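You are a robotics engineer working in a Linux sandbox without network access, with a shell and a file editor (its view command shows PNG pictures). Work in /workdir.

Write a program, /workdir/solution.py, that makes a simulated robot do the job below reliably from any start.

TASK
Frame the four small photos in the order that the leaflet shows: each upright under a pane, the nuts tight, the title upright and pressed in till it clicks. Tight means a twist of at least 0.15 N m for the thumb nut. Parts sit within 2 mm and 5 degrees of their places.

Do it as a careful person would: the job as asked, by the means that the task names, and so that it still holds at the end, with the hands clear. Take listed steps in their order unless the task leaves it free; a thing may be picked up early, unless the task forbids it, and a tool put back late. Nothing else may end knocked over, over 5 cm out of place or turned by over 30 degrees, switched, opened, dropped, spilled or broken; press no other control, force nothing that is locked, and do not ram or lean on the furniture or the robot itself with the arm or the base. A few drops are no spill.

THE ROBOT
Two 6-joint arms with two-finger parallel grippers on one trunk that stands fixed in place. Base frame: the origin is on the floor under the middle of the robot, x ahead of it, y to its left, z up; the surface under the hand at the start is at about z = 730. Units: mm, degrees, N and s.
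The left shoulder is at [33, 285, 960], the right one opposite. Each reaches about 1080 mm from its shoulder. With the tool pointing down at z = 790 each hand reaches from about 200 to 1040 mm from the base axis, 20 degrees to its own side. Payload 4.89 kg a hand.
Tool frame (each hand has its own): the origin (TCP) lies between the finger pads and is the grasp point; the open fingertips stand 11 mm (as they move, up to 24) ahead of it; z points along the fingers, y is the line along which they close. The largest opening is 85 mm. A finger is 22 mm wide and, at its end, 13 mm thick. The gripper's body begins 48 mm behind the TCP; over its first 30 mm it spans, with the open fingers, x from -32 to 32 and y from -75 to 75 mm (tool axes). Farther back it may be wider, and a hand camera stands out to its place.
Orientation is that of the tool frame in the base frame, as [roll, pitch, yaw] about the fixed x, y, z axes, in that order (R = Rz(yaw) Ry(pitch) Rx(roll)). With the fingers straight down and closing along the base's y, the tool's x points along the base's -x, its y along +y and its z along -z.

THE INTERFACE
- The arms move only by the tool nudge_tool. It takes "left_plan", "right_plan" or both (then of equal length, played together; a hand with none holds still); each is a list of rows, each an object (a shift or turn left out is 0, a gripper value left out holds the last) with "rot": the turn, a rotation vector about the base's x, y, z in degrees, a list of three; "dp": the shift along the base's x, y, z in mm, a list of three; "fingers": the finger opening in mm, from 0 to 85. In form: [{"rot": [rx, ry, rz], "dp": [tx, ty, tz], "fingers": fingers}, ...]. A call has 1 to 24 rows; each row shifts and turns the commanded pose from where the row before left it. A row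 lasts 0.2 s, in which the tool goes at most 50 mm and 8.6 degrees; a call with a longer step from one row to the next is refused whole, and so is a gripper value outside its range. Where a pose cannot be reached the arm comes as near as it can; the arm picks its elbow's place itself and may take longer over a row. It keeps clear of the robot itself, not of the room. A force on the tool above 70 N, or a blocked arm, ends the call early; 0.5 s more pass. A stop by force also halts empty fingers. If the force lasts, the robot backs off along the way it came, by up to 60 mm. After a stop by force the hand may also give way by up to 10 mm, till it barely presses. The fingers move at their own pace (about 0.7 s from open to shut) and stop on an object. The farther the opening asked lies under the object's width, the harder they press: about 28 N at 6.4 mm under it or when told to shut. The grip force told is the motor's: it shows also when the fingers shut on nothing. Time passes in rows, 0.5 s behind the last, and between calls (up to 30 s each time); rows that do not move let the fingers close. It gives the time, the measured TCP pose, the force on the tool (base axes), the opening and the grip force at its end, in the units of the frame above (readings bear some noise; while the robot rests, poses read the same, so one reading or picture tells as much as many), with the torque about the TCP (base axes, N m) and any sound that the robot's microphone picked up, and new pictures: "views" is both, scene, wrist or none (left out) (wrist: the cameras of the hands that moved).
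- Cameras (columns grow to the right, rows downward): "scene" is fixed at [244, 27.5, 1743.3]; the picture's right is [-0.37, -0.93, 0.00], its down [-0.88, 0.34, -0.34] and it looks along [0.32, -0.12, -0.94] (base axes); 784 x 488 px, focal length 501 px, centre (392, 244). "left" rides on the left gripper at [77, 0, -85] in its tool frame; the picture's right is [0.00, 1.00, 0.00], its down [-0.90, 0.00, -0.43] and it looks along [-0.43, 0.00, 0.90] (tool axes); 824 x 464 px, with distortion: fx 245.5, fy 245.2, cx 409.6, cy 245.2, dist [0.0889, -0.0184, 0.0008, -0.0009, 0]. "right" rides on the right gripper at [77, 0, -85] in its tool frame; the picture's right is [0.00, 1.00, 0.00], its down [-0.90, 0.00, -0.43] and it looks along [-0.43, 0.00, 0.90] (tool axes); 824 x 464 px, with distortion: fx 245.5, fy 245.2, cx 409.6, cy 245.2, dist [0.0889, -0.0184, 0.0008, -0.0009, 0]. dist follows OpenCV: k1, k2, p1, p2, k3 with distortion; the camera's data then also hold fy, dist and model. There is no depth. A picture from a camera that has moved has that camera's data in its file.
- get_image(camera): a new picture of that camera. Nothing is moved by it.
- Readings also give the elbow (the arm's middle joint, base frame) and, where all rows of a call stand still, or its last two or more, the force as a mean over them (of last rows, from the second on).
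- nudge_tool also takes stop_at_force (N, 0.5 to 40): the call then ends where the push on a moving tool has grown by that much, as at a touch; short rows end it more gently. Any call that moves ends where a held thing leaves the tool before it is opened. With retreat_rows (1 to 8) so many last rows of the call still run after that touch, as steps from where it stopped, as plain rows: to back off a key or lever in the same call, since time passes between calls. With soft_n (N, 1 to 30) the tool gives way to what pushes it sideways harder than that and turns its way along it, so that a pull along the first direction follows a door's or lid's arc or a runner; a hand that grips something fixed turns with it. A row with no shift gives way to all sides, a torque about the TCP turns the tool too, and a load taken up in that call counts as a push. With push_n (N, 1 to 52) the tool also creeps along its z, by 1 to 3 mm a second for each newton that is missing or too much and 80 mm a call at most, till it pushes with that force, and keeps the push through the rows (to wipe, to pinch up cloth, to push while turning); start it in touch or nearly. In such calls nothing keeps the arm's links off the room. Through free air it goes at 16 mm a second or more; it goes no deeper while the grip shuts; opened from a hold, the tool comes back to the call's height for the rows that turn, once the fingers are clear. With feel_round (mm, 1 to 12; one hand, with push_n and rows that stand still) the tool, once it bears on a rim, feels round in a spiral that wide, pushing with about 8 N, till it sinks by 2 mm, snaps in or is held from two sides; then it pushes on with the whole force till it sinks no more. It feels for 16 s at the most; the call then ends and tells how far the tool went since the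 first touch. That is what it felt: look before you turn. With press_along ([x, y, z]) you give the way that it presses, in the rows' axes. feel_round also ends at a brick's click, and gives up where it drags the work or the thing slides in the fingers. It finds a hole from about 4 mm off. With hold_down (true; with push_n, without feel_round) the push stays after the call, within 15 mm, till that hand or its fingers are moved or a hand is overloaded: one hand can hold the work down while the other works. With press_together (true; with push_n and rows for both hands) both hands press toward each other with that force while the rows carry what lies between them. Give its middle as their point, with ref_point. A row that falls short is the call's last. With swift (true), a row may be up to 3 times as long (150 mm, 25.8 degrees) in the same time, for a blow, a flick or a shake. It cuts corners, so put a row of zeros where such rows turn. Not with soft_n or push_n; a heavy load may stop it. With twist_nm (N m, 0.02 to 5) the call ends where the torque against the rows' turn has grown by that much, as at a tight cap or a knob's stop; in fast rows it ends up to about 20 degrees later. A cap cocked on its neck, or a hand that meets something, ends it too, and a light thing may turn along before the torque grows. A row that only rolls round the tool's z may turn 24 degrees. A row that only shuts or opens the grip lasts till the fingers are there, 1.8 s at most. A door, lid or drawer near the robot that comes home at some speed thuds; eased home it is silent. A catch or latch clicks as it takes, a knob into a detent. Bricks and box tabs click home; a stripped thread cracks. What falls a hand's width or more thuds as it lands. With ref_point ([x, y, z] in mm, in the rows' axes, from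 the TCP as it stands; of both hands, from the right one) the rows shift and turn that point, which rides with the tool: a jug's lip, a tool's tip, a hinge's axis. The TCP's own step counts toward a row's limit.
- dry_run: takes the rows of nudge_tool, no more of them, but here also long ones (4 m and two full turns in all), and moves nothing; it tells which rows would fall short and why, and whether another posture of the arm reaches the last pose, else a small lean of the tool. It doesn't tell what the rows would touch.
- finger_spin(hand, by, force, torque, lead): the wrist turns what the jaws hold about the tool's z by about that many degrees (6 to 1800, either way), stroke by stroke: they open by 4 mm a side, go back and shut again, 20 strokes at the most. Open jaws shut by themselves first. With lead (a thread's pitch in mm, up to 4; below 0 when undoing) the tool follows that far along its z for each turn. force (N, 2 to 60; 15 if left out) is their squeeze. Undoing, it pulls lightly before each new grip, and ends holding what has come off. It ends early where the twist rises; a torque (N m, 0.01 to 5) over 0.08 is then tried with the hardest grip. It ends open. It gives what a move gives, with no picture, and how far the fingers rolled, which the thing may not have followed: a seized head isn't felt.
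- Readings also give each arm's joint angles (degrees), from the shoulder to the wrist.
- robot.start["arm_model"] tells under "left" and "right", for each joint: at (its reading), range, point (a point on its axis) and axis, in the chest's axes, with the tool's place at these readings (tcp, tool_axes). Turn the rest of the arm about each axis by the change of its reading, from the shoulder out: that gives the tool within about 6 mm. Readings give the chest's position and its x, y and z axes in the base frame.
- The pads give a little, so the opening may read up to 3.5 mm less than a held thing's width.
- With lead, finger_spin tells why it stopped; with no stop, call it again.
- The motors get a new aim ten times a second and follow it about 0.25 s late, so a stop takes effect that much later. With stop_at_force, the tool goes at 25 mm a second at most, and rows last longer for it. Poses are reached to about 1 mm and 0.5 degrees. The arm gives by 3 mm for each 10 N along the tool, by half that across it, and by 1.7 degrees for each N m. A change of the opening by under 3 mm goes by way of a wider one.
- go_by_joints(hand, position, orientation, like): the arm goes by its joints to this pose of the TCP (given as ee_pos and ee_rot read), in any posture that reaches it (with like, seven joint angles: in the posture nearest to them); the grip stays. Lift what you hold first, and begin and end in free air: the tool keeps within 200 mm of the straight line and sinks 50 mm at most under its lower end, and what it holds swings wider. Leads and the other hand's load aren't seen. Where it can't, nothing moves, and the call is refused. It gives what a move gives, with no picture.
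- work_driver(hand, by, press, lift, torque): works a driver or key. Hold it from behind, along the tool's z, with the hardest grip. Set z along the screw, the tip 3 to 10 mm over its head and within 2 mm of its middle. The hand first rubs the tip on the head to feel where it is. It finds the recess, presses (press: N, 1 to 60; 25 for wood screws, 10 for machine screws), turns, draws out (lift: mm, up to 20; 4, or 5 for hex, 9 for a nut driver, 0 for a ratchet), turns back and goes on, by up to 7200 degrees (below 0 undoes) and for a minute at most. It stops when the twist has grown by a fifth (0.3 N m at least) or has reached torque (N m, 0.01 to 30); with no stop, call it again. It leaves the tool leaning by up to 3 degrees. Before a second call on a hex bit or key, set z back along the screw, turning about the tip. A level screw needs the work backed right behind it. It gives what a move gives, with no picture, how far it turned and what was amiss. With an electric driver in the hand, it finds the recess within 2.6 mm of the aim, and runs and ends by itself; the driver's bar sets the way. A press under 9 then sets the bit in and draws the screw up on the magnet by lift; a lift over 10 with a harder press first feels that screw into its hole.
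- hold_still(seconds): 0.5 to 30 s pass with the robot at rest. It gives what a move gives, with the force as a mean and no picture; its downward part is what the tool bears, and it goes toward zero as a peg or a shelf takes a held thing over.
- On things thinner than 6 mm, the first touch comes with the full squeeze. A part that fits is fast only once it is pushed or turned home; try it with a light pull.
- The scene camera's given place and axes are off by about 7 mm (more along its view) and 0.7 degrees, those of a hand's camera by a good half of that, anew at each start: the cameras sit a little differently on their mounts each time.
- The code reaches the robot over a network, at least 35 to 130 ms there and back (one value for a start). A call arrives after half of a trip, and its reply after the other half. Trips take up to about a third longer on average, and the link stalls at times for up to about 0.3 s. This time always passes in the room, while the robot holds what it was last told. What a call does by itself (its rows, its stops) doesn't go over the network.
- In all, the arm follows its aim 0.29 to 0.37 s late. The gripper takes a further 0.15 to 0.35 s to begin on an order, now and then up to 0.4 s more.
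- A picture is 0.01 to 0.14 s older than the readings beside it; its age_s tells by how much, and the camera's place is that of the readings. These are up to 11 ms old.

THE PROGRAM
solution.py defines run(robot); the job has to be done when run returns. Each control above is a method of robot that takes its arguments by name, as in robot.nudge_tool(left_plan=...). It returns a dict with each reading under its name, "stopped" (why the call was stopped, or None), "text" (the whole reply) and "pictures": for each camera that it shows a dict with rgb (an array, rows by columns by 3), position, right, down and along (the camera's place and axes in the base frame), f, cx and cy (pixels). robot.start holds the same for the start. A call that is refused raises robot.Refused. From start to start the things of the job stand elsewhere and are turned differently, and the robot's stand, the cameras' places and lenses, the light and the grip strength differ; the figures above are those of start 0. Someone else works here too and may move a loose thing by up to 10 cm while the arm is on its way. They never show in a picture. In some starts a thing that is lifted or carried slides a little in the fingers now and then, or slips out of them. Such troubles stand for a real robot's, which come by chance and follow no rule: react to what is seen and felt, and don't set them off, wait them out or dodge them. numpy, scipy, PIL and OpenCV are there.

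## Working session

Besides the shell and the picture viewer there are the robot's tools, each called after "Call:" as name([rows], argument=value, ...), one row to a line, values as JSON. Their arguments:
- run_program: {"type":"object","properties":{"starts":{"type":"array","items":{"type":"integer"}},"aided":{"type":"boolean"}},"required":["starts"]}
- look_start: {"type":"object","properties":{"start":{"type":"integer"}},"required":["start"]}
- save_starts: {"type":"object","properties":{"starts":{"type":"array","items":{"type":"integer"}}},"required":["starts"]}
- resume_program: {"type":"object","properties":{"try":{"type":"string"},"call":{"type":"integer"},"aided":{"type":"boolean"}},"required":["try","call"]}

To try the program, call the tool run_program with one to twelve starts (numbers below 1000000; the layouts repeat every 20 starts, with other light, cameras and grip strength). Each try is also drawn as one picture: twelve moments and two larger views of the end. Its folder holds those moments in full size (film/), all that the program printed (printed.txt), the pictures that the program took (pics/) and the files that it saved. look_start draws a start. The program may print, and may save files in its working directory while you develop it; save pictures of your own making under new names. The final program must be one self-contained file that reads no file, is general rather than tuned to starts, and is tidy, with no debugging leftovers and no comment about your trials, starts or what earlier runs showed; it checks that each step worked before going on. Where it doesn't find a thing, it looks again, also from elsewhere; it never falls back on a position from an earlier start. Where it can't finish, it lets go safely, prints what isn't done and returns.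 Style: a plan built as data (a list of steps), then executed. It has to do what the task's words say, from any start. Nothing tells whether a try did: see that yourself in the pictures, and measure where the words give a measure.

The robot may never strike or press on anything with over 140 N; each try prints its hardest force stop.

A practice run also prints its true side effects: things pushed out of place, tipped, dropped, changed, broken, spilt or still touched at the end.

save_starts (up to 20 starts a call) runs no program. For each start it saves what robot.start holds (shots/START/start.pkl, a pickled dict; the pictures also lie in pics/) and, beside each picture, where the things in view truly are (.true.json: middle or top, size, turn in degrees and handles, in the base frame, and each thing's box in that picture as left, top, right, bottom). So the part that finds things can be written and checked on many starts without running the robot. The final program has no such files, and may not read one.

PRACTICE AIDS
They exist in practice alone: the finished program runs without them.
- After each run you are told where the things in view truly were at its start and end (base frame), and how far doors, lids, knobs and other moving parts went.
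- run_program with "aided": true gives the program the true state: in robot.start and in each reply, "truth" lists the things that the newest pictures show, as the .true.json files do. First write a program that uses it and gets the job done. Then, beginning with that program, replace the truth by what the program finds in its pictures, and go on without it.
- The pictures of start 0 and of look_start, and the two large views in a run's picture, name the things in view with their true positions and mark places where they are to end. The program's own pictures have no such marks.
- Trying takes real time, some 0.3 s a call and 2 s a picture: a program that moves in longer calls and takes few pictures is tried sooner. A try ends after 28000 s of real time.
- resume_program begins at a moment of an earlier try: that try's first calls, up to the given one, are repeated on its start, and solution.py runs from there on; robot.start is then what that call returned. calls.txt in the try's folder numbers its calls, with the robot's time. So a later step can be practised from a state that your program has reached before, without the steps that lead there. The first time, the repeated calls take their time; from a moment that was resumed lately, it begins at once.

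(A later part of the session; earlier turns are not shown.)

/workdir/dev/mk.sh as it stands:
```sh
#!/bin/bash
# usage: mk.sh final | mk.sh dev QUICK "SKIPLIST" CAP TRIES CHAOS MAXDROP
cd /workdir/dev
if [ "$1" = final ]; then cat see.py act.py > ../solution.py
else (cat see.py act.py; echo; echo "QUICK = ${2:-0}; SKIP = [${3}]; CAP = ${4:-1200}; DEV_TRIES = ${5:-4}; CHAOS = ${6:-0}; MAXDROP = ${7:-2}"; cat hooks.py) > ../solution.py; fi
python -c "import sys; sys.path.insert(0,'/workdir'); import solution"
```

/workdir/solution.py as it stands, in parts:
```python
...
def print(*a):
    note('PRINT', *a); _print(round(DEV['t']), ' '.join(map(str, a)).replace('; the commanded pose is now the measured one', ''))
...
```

```bash
cd /workdir/dev; sed -n 481,930p act.py
```

```text
        arm.move(raised(hand, 8), pace=4, guard=3) or arm.move(raised(hand, -8), pace=0.8, guard=3)

    def feel_height(self, arm, T):
        self.touch(arm, T)
        height = arm.hand[2, 3] - tip(0)
        self.rise(arm, 85)
        return height

    def feel_for(self, pane):
        """Feels in the pockets near a pane's last place, where it is hard to see. Tells whether it is home."""
        floors = [self.back.pose @ pose((*pocket, 1 + 4 * count)) for pocket, count in zip(POCKETS, self.back.layers)]
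        for floor in sorted(floors, key=lambda floor: apart(floor, pane.pose)):
            if apart(floor, pane.pose) < 70:
                excess = self.feel_height(self.nearer_arm(floor), raised(floor, 4)) - floor[2, 3]
                if excess > 2:
                    pane.pose = pane.felt_at = raised(floor, pane.height / 2)
                    pane.lost = True
                    return apart(floor, pane.goal) < 1 and excess < pane.height + 1.1
        return False

    def survey(self, _):
        views = []
        for arm in self.arms:
            if self.front.lost:
                self.search(self.front)
            views += [self.learn_camera(arm), self.overlook(arm, 190, 250 * arm.side)]
        for part in sorted(self.parts.values(), key=lambda part: part.kind == 'nut'):
            found = part.lost and [f for view in views for f in self.sightings([self.unclutter(view, part)], part)]
            if found:
                part.pose, part.lost = max(found, key=lambda f: f[0])[1], False

    # ------------------------------------------------------------ choosing grips and ways

    def grasps(self, arm, part):
        """The ways in which an arm can take a part up."""
        T, leaning = part.pose, tilt_of(part.pose) > 4
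        if part.kind == 'nut' and not leaning:
            T = flat(*T[:3, 3])
        for grip, yaw in product(GRIPS[part.kind], part.turns()):
            G = T @ flat(grip.x, grip.y, 0, grip.yaw + yaw)
            plumb, roll = np.degrees([np.arctan2(G[2, 0], G[2, 2]), np.arcsin(G[2, 1])])
            if abs(roll) > (12 if part.kind == 'nut' else 30):
                continue
            leans = {0, np.clip(-plumb, *PITCH_RANGE), -7, -14, -21, 12, 24} if leaning else (0, -7, -14, -21)
            skews = (0, np.clip(roll, -17, 17)) if abs(roll) > 2 and part.kind != 'nut' else (0,)
            for lean, skew in product(leans, skews):
                pitch = plumb + lean
                hand = G @ pose((0, 0, -grip.width / 2 * abs(np.radians(skew))), turn(-skew, 0, 0)) @ part.hold(grip, pitch)
                grasp = self.fit_fingers(arm, part, hand, grip.width)
                if grasp:
                    direct = grip is GRIPS[part.kind][0] and max(abs(pitch), abs(skew)) < 2
                    cost = pitch_cost(lean) + pitch_cost(pitch) + abs(skew) / 2 + abs(grip.x + grip.y) / 3
                    yield grasp._replace(direct=direct and not (leaning and part.kind == 'nut'), cost=grasp.cost + cost)
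                    if not leaning:
                        break

    def fit_fingers(self, arm, part, hand, width):
        """A grasp with the fingers as deep as the ground lets them go, or None."""
        if not arm.reaches(hand) or self.headroom(hand, HAND_CORNERS, part) < 10:
            return None
        wanted, least = DEPTH[part.kind]
        for opening in np.add(width, SPARE_OPENINGS):
            short, short_with_margin = (max(0, 0.4 - self.headroom(hand, fingertips(width, opening, margin), part))
                                        for margin in (1.2, 5))
            if wanted - short >= least:
                cost = 10 * short + 3 * min(short_with_margin, 10) + 200 / (opening - width)
                cost += abs(yaw_of(hand)) / 10 + apart(arm.aim, hand) / 100
                cost += 70 * sum(apart(hand, T) < 8 and tilt_of(inv(T) @ hand) < 4 for T in part.failed_hands)
                return Grasp(hand @ pose((0, 0, short)), width, float(opening), False, cost)

    def placing(self, arm, part, held, goal):
        """The best hand pose that brings a part held in this way to its goal, or None."""
        hands = [T @ inv(held) for T in part.alike(goal)]
        hands = [hand for hand in hands if tilt_of(hand) < 4.5 and arm.reaches(hand)]
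        return min(hands, key=lambda hand: abs(yaw_of(hand)), default=None)

    def route(self, part, goal):
        """The cheapest arm and grasp to take a part toward its goal; the grasp has no hand if there is none."""
        options = [(self.nearer_arm(part.pose), Grasp(None, 0, 0, False, 9999))]
        for arm in self.arms:
            for grasp in self.grasps(arm, part):
                there = self.placing(arm, part, inv(grasp.hand) @ part.pose, goal) if grasp.direct else None
                onward = 100 if there is None else abs(yaw_of(there)) / 8 + max(0, 20 - arm.spare_reach(there)) / 4
                options.append((arm, grasp._replace(cost=grasp.cost + onward)))
        return min(options, key=lambda option: option[1].cost)

    def resting_place(self, arm):
        """Where to set a held part down so that either hand can take it up afresh."""
        part = arm.part
        if part is self.back:
            return flat(*(arm.hand @ arm.held)[:2, 3], self.tray[2, 3] + 9, yaw_of(arm.hand @ arm.held))
        if part is self.front:
            spots = [self.tray @ inv(pose(TRAY_FROM_FRONT)) @ flat(0, 0, 0, a) for a in (0, 180)]
        elif part.kind in ('photo', 'pane'):
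            spots = [self.front.pose @ flat(7, y, 7, a) for y in (0, 72, -72) for a in (0, 180)]
        else:
            spots = [self.tray @ flat(x, y, part.height / 2, a)
                     for x in (-95, -60) for y in (0, 135, -135) for a in range(0, 360, 30)]
        pitch = -np.degrees(np.arctan2(arm.held[0, 2], arm.held[2, 2]))
        overturn = pose(R=turn(0, np.clip(pitch, *PITCH_RANGE) - pitch, 0))
        grip = GRIPS[part.kind][0]
        holds = [flat(0, 0, 0, grip.yaw + yaw) @ part.hold(grip) for yaw in (0, 180)]
        options = []
        for spot in spots:
            hand = spot @ inv(arm.held)
            hand = hand @ pose(arm.held[:3, 3]) @ overturn @ pose(-arm.held[:3, 3])
            if arm.reaches(hand):
                onward = any(other.reaches(spot @ hold) and self.placing(other, part, inv(hold), part.goal) is not None
                             for other in self.arms for hold in holds)
                crowded = self.headroom(spot, footprint(part, 20), part) < -1.5
                cost = 300 * crowded + 100 * (not onward) + abs(yaw_of(hand)) / 10 + apart(spot, part.goal) / 100
                options.append((cost, hand @ arm.held))
        if not options:
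            raise Mishap(f'there is no place for the {part.name}')
        return min(options, key=lambda option: option[0])[1]

    # ------------------------------------------------------------ taking up and setting down

    def holding(self, arm):
        return arm.part is not None and -5 < arm.opening - arm.grasp.width < 4

    def check_hold(self, arm):
        if not self.holding(arm):
            raise Mishap(f'the {arm.part.name} is not in the fingers')

    def draw_out(self, part, goal):
        """Slides a hemmed-in part, under the shut fingertips, to where it can be gripped."""
        T, options = part.pose, []
        sunk = min(0, self.headroom(T, footprint(part, -1), part))
        for way in range(0, 360, 30):
            for distance in 5, 10, 16, 24, 34:
                shift = turn(0, 0, way)[:, 0] * distance
                part.pose = shifted(T, np.r_[shift, 0, 0, 0])
                if self.headroom(part.pose, footprint(part, -1), part) < sunk - 2:
                    break
                options.append((self.route(part, goal)[1].cost - distance / 100, shift))
        part.pose = T
        if not options:
            raise Mishap(f'there is no way to grip the {part.name}')
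        shift = min(options, key=lambda option: option[0])[1]
        arm = self.nearer_arm(T)
        self.touch(arm, shifted(T, np.r_[5 * shift[:2] / norm(shift), part.half_height(T), 0, 0, 0]))
        arm.drag(shift, 3)
        self.rise(arm, 85)
        part.pose = shifted(T, np.r_[shift, 0, 0, 0])

    def take(self, part, goal):
        """Closes the fingers on a part. Gives the arm that holds it."""
        for _ in range(6):
            if part.lost:
                self.search(part)
            arm, grasp = self.route(part, goal)
            if self.inspect(arm, part, 0 if grasp.hand is None else yaw_of(grasp.hand)):
                chosen, grasp = self.route(part, goal)
                if grasp.hand is None:
                    self.draw_out(part, goal)
                elif chosen is arm:
                    break
        else:
            raise Mishap(f'the {part.name} could not be taken up')
        hand, part.felt_at = grasp.hand, None
        part.failed_hands.append(hand)
        self.travel(arm, hand)
        arm.fingers(grasp.opening)
        if arm.move(raised(hand, 10), pace=5, guard=6) or arm.move(hand, pace=2, guard=5):
            if arm.hand[2, 3] - hand[2, 3] > 2:
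                raise Mishap(f'the fingers met something beside the {part.name}')
            arm.move(raised(arm.aim, 2))
        elif part.kind == 'pane':
            for _ in range(4):
                if abs(arm.hand[2, 3] - hand[2, 3]) > 0.5:
                    arm.move(raised(hand, 1))
                    arm.move(hand)
        arm.fingers(grasp.width - 10)
        planned, found = inv(hand) @ part.pose, inv(arm.hand) @ part.pose
        pitch = np.degrees(np.arctan2(found[0, 2], found[2, 2]))
        yaw = 0 if part.kind == 'nut' else round(yaw_of(planned) / 90) * 90
        arm.part, arm.grasp = part, grasp
        arm.held = pose((found[0, 3], 0, found[2, 3]), turn(0, pitch, 0) @ turn(0, 0, yaw))
        self.check_hold(arm)
        part.failed_hands.pop()
        return arm

    def lift(self, arm):
        """Lifts the held part; a card with an end under something is first slid out."""
        part = arm.part
        if part.kind in ('photo', 'pane'):
            ways = [turn(0, 0, way)[:, 0] for way in range(0, 360, 30)]
            for shift in [np.zeros(3)] + [way * distance for distance in range(6, 60, 6) for way in ways]:
                if self.headroom(part.pose @ pose(shift), footprint(part, -3), part) > -part.height - 2:
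                    if shift.any():
                        shift = part.pose[:3, :3] @ shift * (1 + 6 / norm(shift))
                        arm.move(shifted(arm.aim, np.r_[shift + (0, 0, 1), 0, 0, 0]), pace=2, guard=6)
                    break
        arm.move(raised(arm.aim, 6), pace=3)
        self.rise(arm)
        self.check_hold(arm)

    def check_seat(self, arm, view):
        """Measures how the held part sits in the fingers. Tells whether that is fit for mounting it."""
        part = arm.part
        freedom = (9, 9, 3, 2, 12, 3) if part.kind != 'nut' else (9, 9, 1, 12, 12, 12)
        free, agreement, _ = fit([view], part, arm.hand @ arm.held, freedom, (10, 5, 2.5))
        if agreement < 0.55:
            return True
        change = inv(arm.hand) @ free
        if tilt_of(inv(arm.held) @ change) > (9 if part.kind == 'nut' else 3.5) or norm((change - arm.held)[:3, 3]) > 3.5:
            arm.held = change
            return False
        change = inv(arm.hand) @ fit([view], part, arm.hand @ arm.held, LYING, (5, 2.5))[0]
        if part is self.front:
            arm.held = change
        elif abs(change[0, 3] - arm.held[0, 3]) > 1:
            arm.held[0, 3] = change[0, 3]
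        return True

    def let_go(self, arm):
        arm.part.pose = arm.hand @ arm.held
        arm.fingers(min(arm.grasp.width + 7, arm.grasp.opening))
        arm.part = None
        self.rise(arm)

    def set_down(self, arm, spot):
        part = arm.part
        hand = spot @ inv(arm.held)
        self.swing(arm, hand)
        self.check_hold(arm)
        early = part.half_height(spot) - part.height / 2 + 12
        arm.move(raised(hand, early), pace=5, guard=5) or arm.move(raised(hand, -4), pace=1, guard=3)
        self.let_go(arm)
        part.pose = flat(*part.pose[:2, 3], spot[2, 3], yaw_of(part.pose))

    def swing(self, arm, hand):
        """Carries the held part to above a hand pose; the long front is turned where it was taken up."""
        if arm.part is self.front and abs(wrap(yaw_of(hand) - yaw_of(arm.aim))) > 20:
            self.travel(arm, arm.aim)
            self.travel(arm, self.tray @ pose((-95, 0, 0)) @ pose(R=inv(self.tray)[:3, :3] @ hand[:3, :3]))
        self.travel(arm, hand)

    def recover(self):
        """Empties the hands after a mishap."""
        for arm in self.arms:
            part = arm.part
            if self.holding(arm):
                try:
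                    self.rise(arm)
                    self.set_down(arm, self.resting_place(arm))
                except Mishap as mishap:
                    print(f'While setting the {part.name} down: {mishap}')
            if arm.part is not None:
                self.let_go(arm)
                part.pose = flat(*part.pose[:2, 3], self.tray[2, 3] + part.height / 2, yaw_of(part.pose))
                part.lost = True
            self.rise(arm)

    def fetch(self, part):
        """Brings a part to above its place, by way of a resting place where one grip will not do.
        Gives the arm and the hand pose in which the part would be home; a nut on its thread is only gripped."""
        base = part.base
        for _ in range(5):
            if base.lost or part is self.front:
                self.locate(base)
                self.bring_in_reach()
            arm = self.take(part, part.goal)
            if part.threaded and apart(part.pose, part.goal) < 6:
                return arm, None
            self.lift(arm)
            hand = self.placing(arm, part, arm.held, part.goal) if arm.grasp.direct else None
            if hand is not None:
                self.swing(arm, hand)
                self.check_hold(arm)
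                view = arm.look()
                seated = self.check_seat(arm, view)
                if part is not self.front:
                    view.hide_part(part.kind, arm.hand @ arm.held)
                    self.track(view, base)
                hand = self.placing(arm, part, arm.held, part.goal)
                if seated and not base.lost and hand is not None:
                    return arm, hand
            self.set_down(arm, self.resting_place(arm))
        raise Mishap(f'the {part.name} could not be brought to its place')

    def choose(self, part):
        """Panes are alike and so are nuts: the name goes to the loose one that is handiest."""
        if part.kind in ('pane', 'nut'):
            loose = [p for p in self.parts.values() if p.kind == part.kind and not p.mounted]
            best = min(loose, key=lambda p: 9000 if p.lost else self.route(p, part.goal)[1].cost)
            part.pose, part.lost, best.pose, best.lost = best.pose, best.lost, part.pose, part.lost

    def lower(self, arm, hand, entry, force, feel, slack):
        """Lowers the held part into its place, feeling for the way in if it stops on the rim."""
        aim = arm.settle(raised(hand, entry + 3), 0.15 if arm.part is self.front else 0.5)
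        touched = arm.move(raised(aim, -entry - 9), pace=1, guard=force)
        self.check_hold(arm)
        if arm.hand[2, 3] - hand[2, 3] > slack:
            arm.push(force + 2, feel)
            self.check_hold(arm)
        if not touched or arm.hand[2, 3] - hand[2, 3] > slack:
            raise Mishap(f'the {arm.part.name} does not go in')

    def confirm(self, arm, part):
        """Looks whether a part that has been let go sits in its place."""
        self.travel(arm, raised(arm.aim, 30), opening=85)
        view = arm.look()
        if part is not self.front:
            self.track(view, part.base)
        if part.base.lost:
            self.locate(part.base)
        T, agreement, _ = fit([view], part, part.goal, LYING, (5, 2.5))
        T, likeness = self.upright([view], part, T)
        turned = 0 if part.kind == 'nut' else abs(wrap(yaw_of(T) - yaw_of(part.goal)))
        if agreement < 0.5 or likeness < 0.5 or apart(T, part.goal) > 2 or turned > 3:
            raise Mishap(f'the {part.name} is not seen in its place')
        return T

    # ------------------------------------------------------------ the steps

    def bring_in_reach(self, back=None):
        """Slides the back board, as little as will do, till one arm or the other reaches every stud."""
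        def spare(T):
            return min(max(arm.spare_reach(T @ flat(x, y, 80)) for arm in self.arms) for x, y in STUDS)

        if back is not None:
            self.locate(back)
        back = self.back
        if self.front.mounted or spare(back.pose) > 4:
            return
        border = grid(np.linspace(-71, 71, 25), np.linspace(-166, 166, 56), -7)
        moves = [(x, y, a) for x in range(-120, 1, 4) for y in range(-40, 41, 10) for a in range(-12, 13, 4)]
        for x, y, a in sorted(moves, key=lambda m: np.hypot(*m[:2]) + abs(m[2])):
            spot = shifted(back.pose, np.array([x, y, 0, 0, 0, a]))
            if spare(spot) > 7 and self.headroom(spot, border, back) > 0:
                break
        else:
            raise Mishap('there is no room to bring the back board within reach')
        arm = self.take(back, spot)
        self.lift(arm)
        self.set_down(arm, spot)
        self.locate(back)
        if spare(back.pose) < 4:
            raise Mishap('the back board is still out of reach')

    def lay_photo(self, photo):
        arm, hand = self.fetch(photo)
        self.lower(arm, hand, entry=11, force=5, feel=3, slack=2.5)
        self.let_go(arm)
        self.confirm(arm, photo)
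        photo.mount()

    def lay_pane(self, pane):
        if not (pane.lost and pane.pose is not None and self.feel_for(pane)):
            arm, hand = self.fetch(pane)
            self.lower(arm, hand, entry=4, force=5, feel=3, slack=1.5)
            self.let_go(arm)
            if not self.feel_for(pane):
                raise Mishap(f'the {pane.name} does not lie in its pocket')
        pane.mount()

    def lay_front(self, front):
        arm, hand = self.fetch(front)
        self.lower(arm, hand, entry=19, force=7, feel=3, slack=1.5)
        self.let_go(arm)
        T = self.confirm(arm, front)
        front.mount()
        front.pose = T

    def screw_nut(self, nut):
        arm, hand = self.fetch(nut)
        if hand is not None:
            self.lower(arm, raised(hand, THREAD_LENGTH), entry=3.3, force=4, feel=2, slack=1.2)
        nut.pose, nut.threaded, arm.part = arm.hand @ arm.held, True, None
        ahead = nut.pose[2, 3] - nut.goal[2, 3]
        for _ in range(4):
            stopped, advance = arm.spin(1800, 0.25)
            if stopped:
                break
            ahead = max(ahead - advance, 0.7)
            arm.move(flat(*arm.aim[:2, 3], nut.goal[2, 3] + ahead - arm.held[2, 3], yaw_of(arm.aim)))
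        self.locate(self.front)
        gap = self.feel_height(arm, raised(nut.goal, 9)) - nut.goal[2, 3] - nut.height / 2
        nut.pose, nut.threaded = raised(nut.goal, gap), gap < THREAD_LENGTH - 1
        twist = re.search(r'([\d.]+) N m', stopped or '')
        if gap > 1.2 or not ('torque asked' in (stopped or '') or twist and float(twist[1]) > 1.15 * TIGHT):
            raise Mishap(f'the {nut.name} is not tight')
        self.confirm(arm, nut)
        nut.mount()

    def press_title(self, title):
        arm, hand = self.fetch(title)
        arm.move(raised(arm.settle(raised(hand, 8), 0.3), -8), pace=1, guard=3)
        clicked = bool(arm.heard)
        for force, feel in (10, 2), (25, None):
            if not clicked:
                arm.push(force, feel)
                clicked = bool(arm.heard)
        self.check_hold(arm)
        if not clicked:
            raise Mishap('the title does not click in')
        self.let_go(arm)
        self.confirm(arm, title)
        title.mount()

    def perform(self, step):
        """Takes a step, and takes it again after a mishap. Tells whether it is done."""
        part = self.parts.get(step.part)
        for attempt in range(TRIES):
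            try:
                self.recover()
                if step.base and attempt:
                    self.locate(part.base)
                elif step.base:
                    self.choose(part)
                step.action(self, part)
                return True
            except Mishap as mishap:
                print(f'{step.part or "survey"}: {mishap}')
        return False

    def withdraw(self):
        for _ in range(3):
            try:
                self.recover()
                for arm in self.arms:
                    self.park(arm)
                return
            except Mishap as mishap:
                print(f'While withdrawing: {mishap}')


def make_plan():
    """The leaflet's steps: what is done, with which part, on which other, and where its middle ends."""
    return [Step(Job.survey, None, None, None),
            Step(Job.bring_in_reach, 'back', None, None),
            *[Step(Job.lay_photo, name, 'back', (*pocket, 3)) for name, pocket in zip(PHOTOS, POCKETS)],
            *[Step(Job.lay_pane, f'pane {i}', 'back', (*pocket, 7)) for i, pocket in enumerate(POCKETS, 1)],
            Step(Job.lay_front, 'front', 'back', (0, 0, 14)),
            *[Step(Job.screw_nut, f'nut {i}', 'front', (*stud, 10)) for i, stud in enumerate(STUDS, 1)],
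            Step(Job.press_title, 'title', 'front', (*SLOT, 6))]


def run(robot):
    plan = make_plan()
    job = Job(robot, plan)
    for index, step in enumerate(plan):
        if not job.perform(step):
            print('Not done:', ', '.join(later.part for later in plan[index:] if later.part))
            break
    job.withdraw()
```

```bash
cd /workdir/dev; cat hooks.py show.py mont.py crop.py
```

```text
# ======== development hooks ========
import pickle, traceback, time, sys
np.set_printoptions(precision=1, suppress=True, linewidth=200)
DEV = dict(drops=[], truth=[], t=0, log=[], views=[], lines=[])
def note(*a):
    s = f"{DEV['t']:6.1f} " + ' '.join(str(round(float(x), 2)) if isinstance(x, (float, np.floating)) else str(x) for x in a)
    DEV['lines'].append(s)
_print = print
def print(*a):
    note('PRINT', *a)
    if 'TEST DROP' not in str(a): _print(round(DEV['t']), ' '.join(map(str, a)).replace('; the commanded pose is now the measured one', ''))
def ps(T): return f'{T[:3,3]} y{yaw_of(T):.1f} t{tilt_of(T):.1f}'
class Spy:
    def __init__(s, r): s.r = r; s.start = r.start; s.Refused = r.Refused; s.n = 0
    def __getattr__(s, name):
        def f(**k):
            if DEV['t'] > CAP: raise TimeoutError('cap')
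            drop = False
            if CHAOS and name == 'nudge_tool' and len(k) == 1 and 'job' in DEV:
                key, = k; arm = DEV['job'].arms[key[0] == 'r']; rows = k[key]
                if arm.part is not None and arm.part.kind != 'back' and len(rows) > 1 and DEV['drops'].count(arm.part.name) < MAXDROP and RNG.random() < CHAOS * min(len(rows), 10) / 16 and rows[0].get('dp', [0, 0, 0])[2] > -1:
                    i = int(len(rows) * RNG.random() ** 0.6); rows = [dict(r) for r in rows[:i + 3]]
                    rows[i]['fingers'] = min(85, arm.grasp.width + 6); k[key] = rows; drop = True
                    DEV['drops'].append(arm.part.name)
            rep = getattr(s.r, name)(**k); s.n += 1
            if drop:
                rep = dict(s.r.nudge_tool(**{key: [{'fingers': arm.grasp.width + 8}]})); rep['stopped'] = 'TEST DROP'; s.n += 1
            if 't' in rep: DEV['t'] = rep['t']
            if name == 'get_image' and rep.get('truth'): DEV['truth'] = rep['truth']
            if name != 'get_image':
                h = k.get('hand') or ('left' if 'left_plan' in k else 'right')
                rows = k.get(h + '_plan', [])
                d = np.sum([r.get('dp', [0, 0, 0]) for r in rows], 0) if rows else ''
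                o = {a: b for a, b in k.items() if not a.endswith('plan')}
                note('      .', s.n, h[0], name[:6], len(rows), d, [r['fingers'] for r in rows if 'fingers' in r], o or '', '->', np.array(rep[h+'_ee_pos']), np.array(rep[h+'_ee_rot']), 'F', np.array(rep[h+'_wrist_force']), 'w', rep[h+'_width'],
                     (rep.get('stopped') or '')[:(12 if 'as was asked' in (rep.get('stopped') or '') else 300)], 'HEARD ' + str(rep['heard']) if rep.get('heard') else '', rep.get('fingers rolled', ''))
            return rep
        return f
def true_err(kind, T):
    ts = [t for t in DEV['truth'] if kind in t['name'] and 'parts board' not in t['name']]
    if not ts: return ''
    t = min(ts, key=lambda t: norm(np.array(t['centre']) - T[:3, 3])); c = np.array(t['centre'])
    if kind == 'back': c[2] -= 9.5
    return f"err {T[:3,3]-c} yaw {wrap(yaw_of(T)-t['yaw']-90):.1f} truetilt {t['tilt']}"
def wrapm(cls, name, after):
    f = getattr(cls, name)
    def g(*a, **k):
        r = f(*a, **k); after(r, *a, **k); return r
    setattr(cls, name, g)
def _look(r, arm):
    DEV['views'].append(dict(h=arm.name, hand=arm.hand.copy(), mount=arm.mount.copy(), opening=arm.opening, held=None if arm.part is None else (arm.part.name, arm.held.copy()), truth=DEV['truth'], t=DEV['t'], layers=list(DEV['job'].back.layers), known={p.name: (p.pose, p.lost, p.mounted) for p in DEV['job'].parts.values()}, tray=DEV['job'].tray, focal=r.focal, centre=r.centre, dist=r.dist))
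    note('    look', len(DEV['views']) - 1)
wrapm(Arm, 'look', _look)
_fit = fit
def fit(views, part, guess, *a):
    r = _fit(views, part, guess, *a); kind = part.kind
    who = sys._getframe(1).f_code.co_name
    if who in ('track', 'confirm', 'check_seat', 'grounded', 'inspect'):
        note('    fit', who, kind, ps(r[0]), 'moved', (r[0] - guess)[:3, 3], 'agree', r[1], 'sight', r[2], true_err(kind, r[0]))
    return r
_fit_nut = fit_nut
def fit_nut(*a):
    r = _fit_nut(*a); note('    fit_nut', ps(r[0]), r[1], r[2], true_err('nut', r[0])); return r
_cal = calibrate
def calibrate(*a):
    r = _cal(*a); note('  calibrate', (r[0] - MOUNT)[:3, 3], ps(r[1]), r[2], true_err('front', r[1])); return r
wrapm(Job, 'inspect', lambda r, j, arm, part, yaw: note('  inspect', part.name, arm.name, r, ps(part.pose)))
wrapm(Job, 'search', lambda r, j, part: note('  search', part.name, ps(part.pose), true_err(part.kind, part.pose)))
wrapm(Job, 'take', lambda r, j, part, goal: note('  took', part.name, r.name, 'held', ps(r.held), 'direct', r.grasp.direct, 'cost', r.grasp.cost))
wrapm(Job, 'check_seat', lambda r, j, arm, v: note('  seat', r, ps(arm.held)))
wrapm(Job, 'set_down', lambda r, j, arm, spot: note('  set down', ps(spot)))
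wrapm(Job, 'fetch', lambda r, j, step: note('  fetched; home hand', r[1] is not None and ps(r[1])))
wrapm(Job, 'feel_height', lambda r, j, arm, T: note('  felt', r, 'at', ps(T)))
wrapm(Job, 'draw_out', lambda r, j, part, goal: print('drew out', part.name, ps(part.pose)))
_push = Arm.push
def push(arm, force, feel=None):
    DEV.setdefault('feels', []).append(arm.part.name if arm.part else '-'); return _push(arm, force, feel)
Arm.push = push
_perform = Job.perform
def perform(j, step):
    note('STEP', step.part); DEV['job'] = j
    if step.part in SKIP: return True
    r = _perform(j, step)
    if step.part is None:
        for p in j.parts.values(): note('  survey', p.name, 'LOST' if p.lost else ps(p.pose) + ' ' + true_err(p.kind, p.pose))
    return r
Job.perform = perform
class Quick(Exception): pass
if QUICK:
    _screw = Job.screw_nut
    def screw_nut(j, nut):
        try: _screw(j, nut)
        except Quick:
            nut.mount(); j.recover(); j.locate(j.front)
    Job.screw_nut = screw_nut
    _spin = Arm.spin
    def spin(arm, degrees, torque):
        _spin(arm, 100, torque); raise Quick
    Arm.spin = spin
_run = run
def run(robot):
    t0 = time.process_time()
    global RNG
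    RNG = np.random.default_rng(int(abs(np.sum(robot.start['left_joint angles'])) * 10 + robot.start['pictures']['left']['rgb'].sum()))
    try:
        _run(Spy(robot))
    except TimeoutError:
        print('TIME CAP')
    except Exception:
        print(traceback.format_exc())
    print('end; drops', len(DEV['drops']), 'feels', len(DEV.get('feels', [])), 'cpu', round(time.process_time() - t0), 'pics', len(DEV['views']))
    open('notes.txt', 'w').write('\n'.join(DEV['lines']) + '\n')
    pickle.dump(DEV['views'], open('views.pkl', 'wb'))

TRIES = DEV_TRIES
"""show.py RUN LOOK kind [out]: draws model edges of a part at its true pose and the found edges"""
import sys, pickle, glob, json, cv2, numpy as np
sys.path.insert(0,'/workdir/dev')
from see import *
def load(run):
    vs = pickle.load(open(f'/workdir/runs/{run}/views.pkl','rb'))
    pics = sorted(p for p in glob.glob(f'/workdir/runs/{run}/pics/*.png') if not p.split('/')[-1].startswith('000') and 'scene' not in p)
    return vs, pics
def view(vs, pics, k):
    d = vs[k]; rgb = cv2.imread(pics[k])[..., ::-1]
    pic = dict(rgb=rgb, f=d['focal'][0], fy=d['focal'][1], cx=d['centre'][0]+.5, cy=d['centre'][1]+.5, dist=d['dist'])
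    v = View(pic, d['hand'] @ TURNED_OVER, d['mount'], d['opening'])
    return v, d
def truth(d, name):
    out = []
    for t in d['truth']:
        if name in t['name'] and 'parts board' not in t['name']:
            c = np.array(t['centre'], float)
            if name == 'back': c[2] -= 9.5
            out.append(flat(*c, t['yaw'] + 90))
    return out
def layers(d):
    B = truth(d, 'back')
    if not B: return [0]*4
    cards = truth(d, 'photo') + truth(d, 'pane')
    return [sum(apart(B[0] @ flat(*p, 0), C) < 4 and C[2,3] < 757 for C in cards) for p in POCKETS]
def tilts(d, name): return [t['tilt'] for t in d['truth'] if name in t['name'] and 'parts board' not in t['name']]
def prep(vs, pics, k, but=None):
    v, d = view(vs, pics, k)
    if d['held'] and (but is None or but not in d['held'][0]): v.hide_part(next(k for k in SIZE if k in d['held'][0]), d['hand'] @ d['held'][1])
    return v, d
class P:
    def __init__(s, kind, filled=0): s.kind = kind; s.layers = filled or [0]*4; s.name = kind
def draw(v, kind, T, S=2, reach=2.5, filled=0):
    im = np.ascontiguousarray(cv2.resize(v.rgb.astype(np.uint8), None, fx=S, fy=S, interpolation=cv2.INTER_CUBIC)[..., ::-1])
    m = cv2.resize(v.free, None, fx=S, fy=S, interpolation=cv2.INTER_NEAREST) == 0
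    im[m] = im[m] * 0.7 + np.array([40,0,40])
    if T is not None:
        p, uv, n, w, _ = find_edges(v, P(kind, filled), T, reach)
        for a, b, ww in zip(v.project(carry(T, p)), uv, w):
            cv2.circle(im, tuple(((a + .5) * S).astype(int)), 1, (255, 0, 0), -1)
            cv2.circle(im, tuple(((b + .5) * S).astype(int)), 1, (0, int(255*ww), int(255*(1-ww))), -1)
    return im
if __name__ == '__main__':
    vs, pics = load(sys.argv[1])
    ims = []
    for k in sys.argv[2].split(','):
        v, d = view(vs, pics, int(k))
        kind = sys.argv[3] if len(sys.argv) > 3 else None
        Ts = truth(d, kind) if kind else []
        if d['held'] and kind and kind not in d['held'][0]:
            v.hide_part(next(k for k in SIZE if k in d['held'][0]), d['hand'] @ d['held'][1])
        S = 2 if ',' not in sys.argv[2] else 1
        ims.append(draw(v, kind, min(Ts, key=lambda T: apart(T, d['hand'])) if Ts else None, S, filled=layers(d)))
    if len(ims) > 1:
        if len(ims) % 2: ims.append(ims[0] * 0)
        ims = [np.hstack(ims[i:i+2]) for i in range(0, len(ims), 2)]
    cv2.imwrite('/tmp/v.png', np.vstack(ims))
"""mont.py run:k[:kind] ...  -> /tmp/v.png"""
import sys; sys.path.insert(0,'/workdir/dev')
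from show import *
ims=[]; cache={}
for a in sys.argv[1:]:
    run,k,*kind=a.split(':'); kind=kind[0] if kind else None
    if run not in cache: cache[run]=load(run)
    v,d=view(*cache[run],int(k))
    Ts=truth(d,kind) if kind else []
    if d['held'] and kind and kind not in d['held'][0]: v.hide_part(next(k for k in SIZE if k in d['held'][0]), d['hand']@d['held'][1])
    if not kind: v.free[:]=1
    im=draw(v,kind,min(Ts,key=lambda T: apart(T,d['hand'])) if Ts else None,1,filled=layers(d))
    cv2.putText(im,a,(5,455),0,0.6,(0,255,255),2); ims.append(im)
if len(ims)%2: ims.append(ims[0]*0)
cv2.imwrite('/tmp/v.png',np.vstack([np.hstack(ims[i:i+2]) for i in range(0,len(ims),2)]))
"""crop.py run kind half k... : zoomed crops round the true part nearest to the hand"""
import sys; sys.path.insert(0,'/workdir/dev')
from show import *
run, kind, half = sys.argv[1], sys.argv[2], float(sys.argv[3])
vs, pics = load(run); ims = []
for k in sys.argv[4:]:
    v, d = view(vs, pics, int(k))
    T = min(truth(d, kind), key=lambda T: apart(T, d['hand']))
    uv = v.project(carry(T, [(x, y, 0) for x in (-half, half) for y in (-half, half)]))
    lo, hi = np.maximum(uv.min(0), 0).astype(int), uv.max(0).astype(int)
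    im = v.rgb[lo[1]:hi[1], lo[0]:hi[0]].astype(np.uint8)[..., ::-1]
    s = min(700 / im.shape[1], 520 / im.shape[0]); im = cv2.resize(im, None, fx=s, fy=s, interpolation=cv2.INTER_CUBIC)
    c = np.zeros((525, 705, 3), np.uint8); c[:im.shape[0], :im.shape[1]] = im[:525, :705]; ims.append(c)
if len(ims) % 2: ims.append(ims[0] * 0)
cv2.imwrite('/tmp/v.png', np.vstack([np.hstack(ims[i:i+2]) for i in range(0, len(ims), 2)]))
```

```bash
cd /workdir/dev; ./mk.sh dev 0 "" 2800 10; cd ..; python - <<'E'
import solution
print(solution.TRIES, solution.CHAOS)
E
df -h /workdir | tail -1
```

```text
10 0
/dev/vda        252G  1.7G   80G   2% /
```

Call:
run_program(starts=[82,83,89,92,98,99], aided=true)

```text
start 82: the program ran to its end; ended at 1595 s after 516 calls; force stops 0; side effects: none; picture: runs/014_start82/film.png
truly, at the start (base frame, mm): pocketed back board middle [807.0, 100.0, 757.0], turned -90.0 degrees; small poppy photo middle [725.0, 435.0, 751.0], turned -86.0 degrees; acrylic pane middle [615.0, -235.0, 751.0], turned -93.0 degrees; small beach photo middle [615.0, 340.0, 751.0], turned -89.0 degrees; acrylic pane middle [615.0, -140.0, 751.0], turned -91.0 degrees; small autumn photo middle [725.0, 340.0, 751.0], turned -92.0 degrees; acrylic pane middle [725.0, -235.0, 751.0], turned -89.0 degrees; small snow photo middle [615.0, 435.0, 751.0], turned -95.0 degrees; acrylic pane middle [725.0, -140.0, 751.0], turned -87.0 degrees; four-window front middle [630.0, 100.0, 754.0], turned -90.0 degrees; thumb nut middle [562.0, 494.0, 744.0], turned -58.0 degrees; thumb nut middle [821.0, 365.0, 744.0], turned -66.0 degrees; thumb nut middle [543.0, 426.0, 740.0], turned 138.0 degrees; thumb nut middle [794.0, 508.0, 740.0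], turned -154.0 degrees; title plate middle [884.0, -132.0, 745.0], turned 130.0 degrees; seasons frame parts board middle [725.0, 100.0, 739.0], turned -90.0 degrees
truly, at the end (base frame, mm): pocketed back board middle [803.0, 92.0, 757.0], turned -90.0 degrees; small poppy photo middle [810.0, 200.0, 751.0], turned -90.0 degrees; acrylic pane middle [810.0, 56.0, 755.0], turned -90.0 degrees; small beach photo middle [810.0, 128.0, 751.0], turned -90.0 degrees; acrylic pane middle [810.0, 128.0, 755.0], turned -90.0 degrees; small autumn photo middle [810.0, 56.0, 751.0], turned -90.0 degrees; acrylic pane middle [810.0, -16.0, 755.0], turned -90.0 degrees; small snow photo middle [810.0, -16.0, 751.0], turned -90.0 degrees; acrylic pane middle [810.0, 200.0, 755.0], turned -90.0 degrees; four-window front middle [803.0, 92.0, 762.0], turned -90.0 degrees; thumb nut middle [750.0, -56.0, 772.0], turned -85.0 degrees; thumb nut middle [857.0, 240.0, 772.0], turned -93.0 degrees; thumb nut middle [856.0, -56.0, 772.0], turned 120.0 degrees; thumb nut middle [751.0, 240.0, 772.0], turned 94.0 degrees; title plate middle [757.0, 92.0, 768.0], turned -90.0 degrees
298 pane 2: stopped in row 6 (left hand): the held thing left the tool
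820 nut 2: the nut 2 does not go in
1595 end; drops 0 feels 7 cpu 65 pics 95

start 83: the program ran to its end; ended at 1670 s after 607 calls; force stops 0; side effects: none; picture: runs/014_start83/film.png
truly, at the start (base frame, mm): pocketed back board middle [769.0, -9.0, 757.0], turned -88.0 degrees; small poppy photo middle [657.0, 341.0, 751.0], turned -86.0 degrees; acrylic pane middle [550.0, -329.0, 751.0], turned -93.0 degrees; small beach photo middle [547.0, 246.0, 751.0], turned -89.0 degrees; acrylic pane middle [549.0, -234.0, 751.0], turned -91.0 degrees; small autumn photo middle [657.0, 246.0, 751.0], turned -92.0 degrees; acrylic pane middle [660.0, -329.0, 751.0], turned -89.0 degrees; small snow photo middle [547.0, 341.0, 751.0], turned -95.0 degrees; acrylic pane middle [659.0, -234.0, 751.0], turned -87.0 degrees; four-window front middle [563.0, 6.0, 754.0], turned -90.0 degrees; thumb nut middle [637.0, 413.0, 740.0], turned -135.0 degrees; thumb nut middle [770.0, 215.0, 744.0], turned -40.0 degrees; thumb nut middle [746.0, 284.0, 744.0], turned -103.0 degrees; thumb nut middle [532.0, 404.0, 744.0], turned 125.0 degrees; title plate middle [748.0, -349.0, 745.0], turned 71.0 degrees; seasons frame parts board middle [658.0, 6.0, 739.0], turned -90.0 degrees
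truly, at the end (base frame, mm): pocketed back board middle [761.0, -16.0, 757.0], turned -88.0 degrees; small poppy photo middle [765.0, 92.0, 751.0], turned -88.0 degrees; acrylic pane middle [767.0, 20.0, 755.0], turned -88.0 degrees; small beach photo middle [767.0, 20.0, 751.0], turned -88.0 degrees; acrylic pane middle [771.0, -124.0, 755.0], turned -88.0 degrees; small autumn photo middle [769.0, -52.0, 751.0], turned -88.0 degrees; acrylic pane middle [769.0, -52.0, 755.0], turned -88.0 degrees; small snow photo middle [771.0, -124.0, 751.0], turned -88.0 degrees; acrylic pane middle [765.0, 92.0, 755.0], turned -88.0 degrees; four-window front middle [761.0, -15.0, 762.0], turned -88.0 degrees; thumb nut middle [704.0, 130.0, 772.0], turned 127.0 degrees; thumb nut middle [713.0, -166.0, 772.0], turned -53.0 degrees; thumb nut middle [819.0, -162.0, 772.0], turned -120.0 degrees; thumb nut middle [810.0, 133.0, 772.0], turned 104.0 degrees; title plate middle [715.0, -17.0, 768.0], turned -88.0 degrees; finial collar middle [770.0, -525.0, 735.0], turned -90.0 degrees
1020 nut 3: the nut 3 could not be taken up
1075 nut 3: the fingers met something beside the nut 3
1670 end; drops 0 feels 9 cpu 70 pics 150

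start 89: the program ran to its end; ended at 1425 s after 443 calls; force stops 0; side effects: none; picture: runs/014_start89/film.png
truly, at the start (base frame, mm): pocketed back board middle [789.0, -102.0, 757.0], turned -90.0 degrees; small poppy photo middle [709.0, 233.0, 751.0], turned -86.0 degrees; acrylic pane middle [595.0, -436.0, 751.0], turned -93.0 degrees; small beach photo middle [598.0, 139.0, 751.0], turned -89.0 degrees; acrylic pane middle [595.0, -341.0, 751.0], turned -91.0 degrees; small autumn photo middle [708.0, 138.0, 751.0], turned -92.0 degrees; acrylic pane middle [705.0, -437.0, 751.0], turned -89.0 degrees; small snow photo middle [599.0, 234.0, 751.0], turned -95.0 degrees; acrylic pane middle [705.0, -342.0, 751.0], turned -87.0 degrees; four-window front middle [612.0, -101.0, 754.0], turned -90.0 degrees; thumb nut middle [795.0, 129.0, 744.0], turned -180.0 degrees; thumb nut middle [751.0, 287.0, 744.0], turned 177.0 degrees; thumb nut middle [788.0, 184.0, 744.0], turned 21.0 degrees; thumb nut middle [877.0, 240.0, 744.0], turned -17.0 degrees; title plate middle [883.0, -432.0, 744.0], turned 165.0 degrees; seasons frame parts board middle [707.0, -102.0, 739.0], turned -90.0 degrees
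truly, at the end (base frame, mm): pocketed back board middle [791.0, -101.0, 757.0], turned -92.0 degrees; small poppy photo middle [802.0, 6.0, 751.0], turned -92.0 degrees; acrylic pane middle [800.0, -66.0, 755.0], turned -92.0 degrees; small beach photo middle [800.0, -66.0, 751.0], turned -92.0 degrees; acrylic pane middle [797.0, -138.0, 755.0], turned -92.0 degrees; small autumn photo middle [797.0, -137.0, 751.0], turned -92.0 degrees; acrylic pane middle [795.0, -210.0, 755.0], turned -92.0 degrees; small snow photo middle [794.0, -209.0, 751.0], turned -92.0 degrees; acrylic pane middle [802.0, 6.0, 755.0], turned -92.0 degrees; four-window front middle [792.0, -101.0, 762.0], turned -92.0 degrees; thumb nut middle [733.0, -247.0, 772.0], turned 166.0 degrees; thumb nut middle [849.0, 45.0, 772.0], turned 147.0 degrees; thumb nut middle [743.0, 48.0, 772.0], turned 2.0 degrees; thumb nut middle [839.0, -251.0, 772.0], turned -46.0 degrees; title plate middle [746.0, -100.0, 768.0], turned -92.0 degrees
1425 end; drops 0 feels 8 cpu 48 pics 86

start 92: the program ran to its end; ended at 986 s after 485 calls; force stops 0; side effects: none; picture: runs/014_start92/film.png
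truly, at the start (base frame, mm): pocketed back board middle [705.0, -15.0, 757.0], turned -90.0 degrees; small poppy photo middle [622.0, 320.0, 751.0], turned -86.0 degrees; acrylic pane middle [514.0, -350.0, 751.0], turned -93.0 degrees; small beach photo middle [512.0, 225.0, 751.0], turned -89.0 degrees; acrylic pane middle [514.0, -255.0, 751.0], turned -91.0 degrees; small autumn photo middle [622.0, 225.0, 751.0], turned -92.0 degrees; acrylic pane middle [624.0, -350.0, 751.0], turned -89.0 degrees; small snow photo middle [512.0, 320.0, 751.0], turned -95.0 degrees; acrylic pane middle [624.0, -255.0, 751.0], turned -87.0 degrees; four-window front middle [528.0, -15.0, 754.0], turned -90.0 degrees; thumb nut middle [754.0, 341.0, 744.0], turned 65.0 degrees; thumb nut middle [805.0, -69.0, 740.0], turned -173.0 degrees; thumb nut middle [606.0, 392.0, 740.0], turned -170.0 degrees; thumb nut middle [436.0, 332.0, 741.0], turned 86.0 degrees; title plate middle [785.0, -298.0, 745.0], turned -61.0 degrees; seasons frame parts board middle [623.0, -15.0, 739.0], turned -90.0 degrees
truly, at the end (base frame, mm): pocketed back board middle [707.0, -15.0, 757.0], turned -90.0 degrees; small poppy photo middle [714.0, 93.0, 751.0], turned -90.0 degrees; acrylic pane middle [714.0, 21.0, 755.0], turned -90.0 degrees; small beach photo middle [714.0, 21.0, 751.0], turned -90.0 degrees; acrylic pane middle [715.0, -123.0, 755.0], turned -90.0 degrees; small autumn photo middle [715.0, -51.0, 751.0], turned -90.0 degrees; acrylic pane middle [715.0, -51.0, 755.0], turned -90.0 degrees; small snow photo middle [714.0, -123.0, 751.0], turned -90.0 degrees; acrylic pane middle [714.0, 93.0, 755.0], turned -90.0 degrees; four-window front middle [707.0, -15.0, 762.0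], turned -90.0 degrees; thumb nut middle [760.0, 133.0, 772.0], turned 42.0 degrees; thumb nut middle [805.0, -69.0, 740.0], turned -172.0 degrees; thumb nut middle [607.0, 393.0, 740.0], turned -170.0 degrees; thumb nut middle [436.0, 332.0, 741.0], turned 86.0 degrees; title plate middle [786.0, -301.0, 745.0], turned -62.0 degrees; round foot middle [720.0, -495.0, 739.0], turned -90.0 degrees
708 nut 2: the nut 2 is not in the fingers
741 nut 2: the nut 2 is not in the fingers
770 nut 2: the nut 2 is not in the fingers
799 nut 2: the nut 2 is not in the fingers
829 nut 2: the nut 2 is not in the fingers
858 nut 2: the nut 2 is not in the fingers
888 nut 2: the nut 2 is not in the fingers
919 nut 2: the nut 2 is not in the fingers
948 nut 2: the nut 2 is not in the fingers
977 nut 2: the nut 2 is not in the fingers
977 Not done: nut 2, nut 3, nut 4, title
986 end; drops 0 feels 4 cpu 60 pics 120

start 98: the program ran to its end; ended at 2251 s after 601 calls; force stops 0; side effects: none; picture: runs/014_start98/film.png
truly, at the start (base frame, mm): pocketed back board middle [809.0, -10.0, 757.0], turned -89.0 degrees; small poppy photo middle [719.0, 323.0, 751.0], turned -85.0 degrees; acrylic pane middle [625.0, -349.0, 751.0], turned -92.0 degrees; small beach photo middle [611.0, 225.0, 751.0], turned -88.0 degrees; acrylic pane middle [622.0, -254.0, 751.0], turned -90.0 degrees; small autumn photo middle [721.0, 228.0, 751.0], turned -91.0 degrees; acrylic pane middle [735.0, -347.0, 751.0], turned -88.0 degrees; small snow photo middle [609.0, 320.0, 751.0], turned -94.0 degrees; acrylic pane middle [732.0, -252.0, 751.0], turned -86.0 degrees; four-window front middle [632.0, -14.0, 754.0], turned -89.0 degrees; thumb nut middle [809.0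, 365.0, 744.0], turned -176.0 degrees; thumb nut middle [904.0, 165.0, 740.0], turned -143.0 degrees; thumb nut middle [788.0, 289.0, 744.0], turned 27.0 degrees; thumb nut middle [910.0, 121.0, 741.0], turned -92.0 degrees; title plate middle [835.0, -218.0, 745.0], turned -11.0 degrees; seasons frame parts board middle [727.0, -12.0, 739.0], turned -89.0 degrees
truly, at the end (base frame, mm): pocketed back board middle [812.0, -16.0, 757.0], turned -90.0 degrees; small poppy photo middle [819.0, 92.0, 751.0], turned -90.0 degrees; acrylic pane middle [819.0, 20.0, 755.0], turned -90.0 degrees; small beach photo middle [819.0, 20.0, 751.0], turned -90.0 degrees; acrylic pane middle [819.0, -52.0, 755.0], turned -90.0 degrees; small autumn photo middle [819.0, -52.0, 751.0], turned -90.0 degrees; acrylic pane middle [819.0, -124.0, 755.0], turned -90.0 degrees; small snow photo middle [819.0, -124.0, 751.0], turned -90.0 degrees; acrylic pane middle [820.0, 92.0, 755.0], turned -90.0 degrees; four-window front middle [812.0, -16.0, 762.0], turned -90.0 degrees; thumb nut middle [865.0, 132.0, 772.0], turned 164.0 degrees; thumb nut middle [759.0, 132.0, 772.0], turned -177.0 degrees; thumb nut middle [759.0, -164.0, 772.0], turned 18.0 degrees; thumb nut middle [865.0, -164.0, 772.0], turned 120.0 degrees; title plate middle [766.0, -16.0, 768.0], turned -90.0 degrees
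1159 drew out nut 3 [922.5 194.1 738.6] y2.6 t34.0
1502 nut 3: the nut 3 is not tight
1795 nut 4: stopped in row 5 (left hand): the held thing left the tool
2155 nut 4: the nut 4 is not tight
2251 end; drops 0 feels 8 cpu 73 pics 113

start 99: the program ran to its end; ended at 1577 s after 495 calls; force stops 0; side effects: none; picture: runs/014_start99/film.png
truly, at the start (base frame, mm): pocketed back board middle [841.0, -125.0, 757.0], turned -91.0 degrees; small poppy photo middle [765.0, 212.0, 751.0], turned -87.0 degrees; acrylic pane middle [644.0, -456.0, 751.0], turned -94.0 degrees; small beach photo middle [653.0, 119.0, 751.0], turned -90.0 degrees; acrylic pane middle [645.0, -361.0, 751.0], turned -92.0 degrees; small autumn photo middle [763.0, 117.0, 751.0], turned -93.0 degrees; acrylic pane middle [754.0, -458.0, 751.0], turned -90.0 degrees; small snow photo middle [655.0, 213.0, 751.0], turned -96.0 degrees; acrylic pane middle [755.0, -363.0, 751.0], turned -88.0 degrees; four-window front middle [664.0, -122.0, 754.0], turned -91.0 degrees; thumb nut middle [916.0, 109.0, 744.0], turned 73.0 degrees; thumb nut middle [916.0, 184.0, 744.0], turned 81.0 degrees; thumb nut middle [758.0, 268.0, 744.0], turned 130.0 degrees; thumb nut middle [872.0, 127.0, 744.0], turned 101.0 degrees; title plate middle [917.0, -453.0, 745.0], turned 79.0 degrees; seasons frame parts board middle [759.0, -123.0, 739.0], turned -91.0 degrees
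truly, at the end (base frame, mm): pocketed back board middle [841.0, -128.0, 757.0], turned -84.0 degrees; small poppy photo middle [836.0, -20.0, 751.0], turned -84.0 degrees; acrylic pane middle [860.0, -235.0, 755.0], turned -84.0 degrees; small beach photo middle [844.0, -92.0, 751.0], turned -84.0 degrees; acrylic pane middle [844.0, -92.0, 755.0], turned -84.0 degrees; small autumn photo middle [852.0, -163.0, 751.0], turned -84.0 degrees; acrylic pane middle [852.0, -164.0, 755.0], turned -84.0 degrees; small snow photo middle [860.0, -235.0, 751.0], turned -84.0 degrees; acrylic pane middle [836.0, -21.0, 755.0], turned -84.0 degrees; four-window front middle [840.0, -128.0, 762.0], turned -84.0 degrees; thumb nut middle [804.0, -281.0, 772.0], turned 61.0 degrees; thumb nut middle [773.0, 13.0, 772.0], turned 69.0 degrees; thumb nut middle [878.0, 24.0, 772.0], turned 115.0 degrees; thumb nut middle [909.0, -270.0, 772.0], turned 86.0 degrees; title plate middle [795.0, -133.0, 768.0], turned -84.0 degrees
1577 end; drops 0 feels 6 cpu 53 pics 89
```

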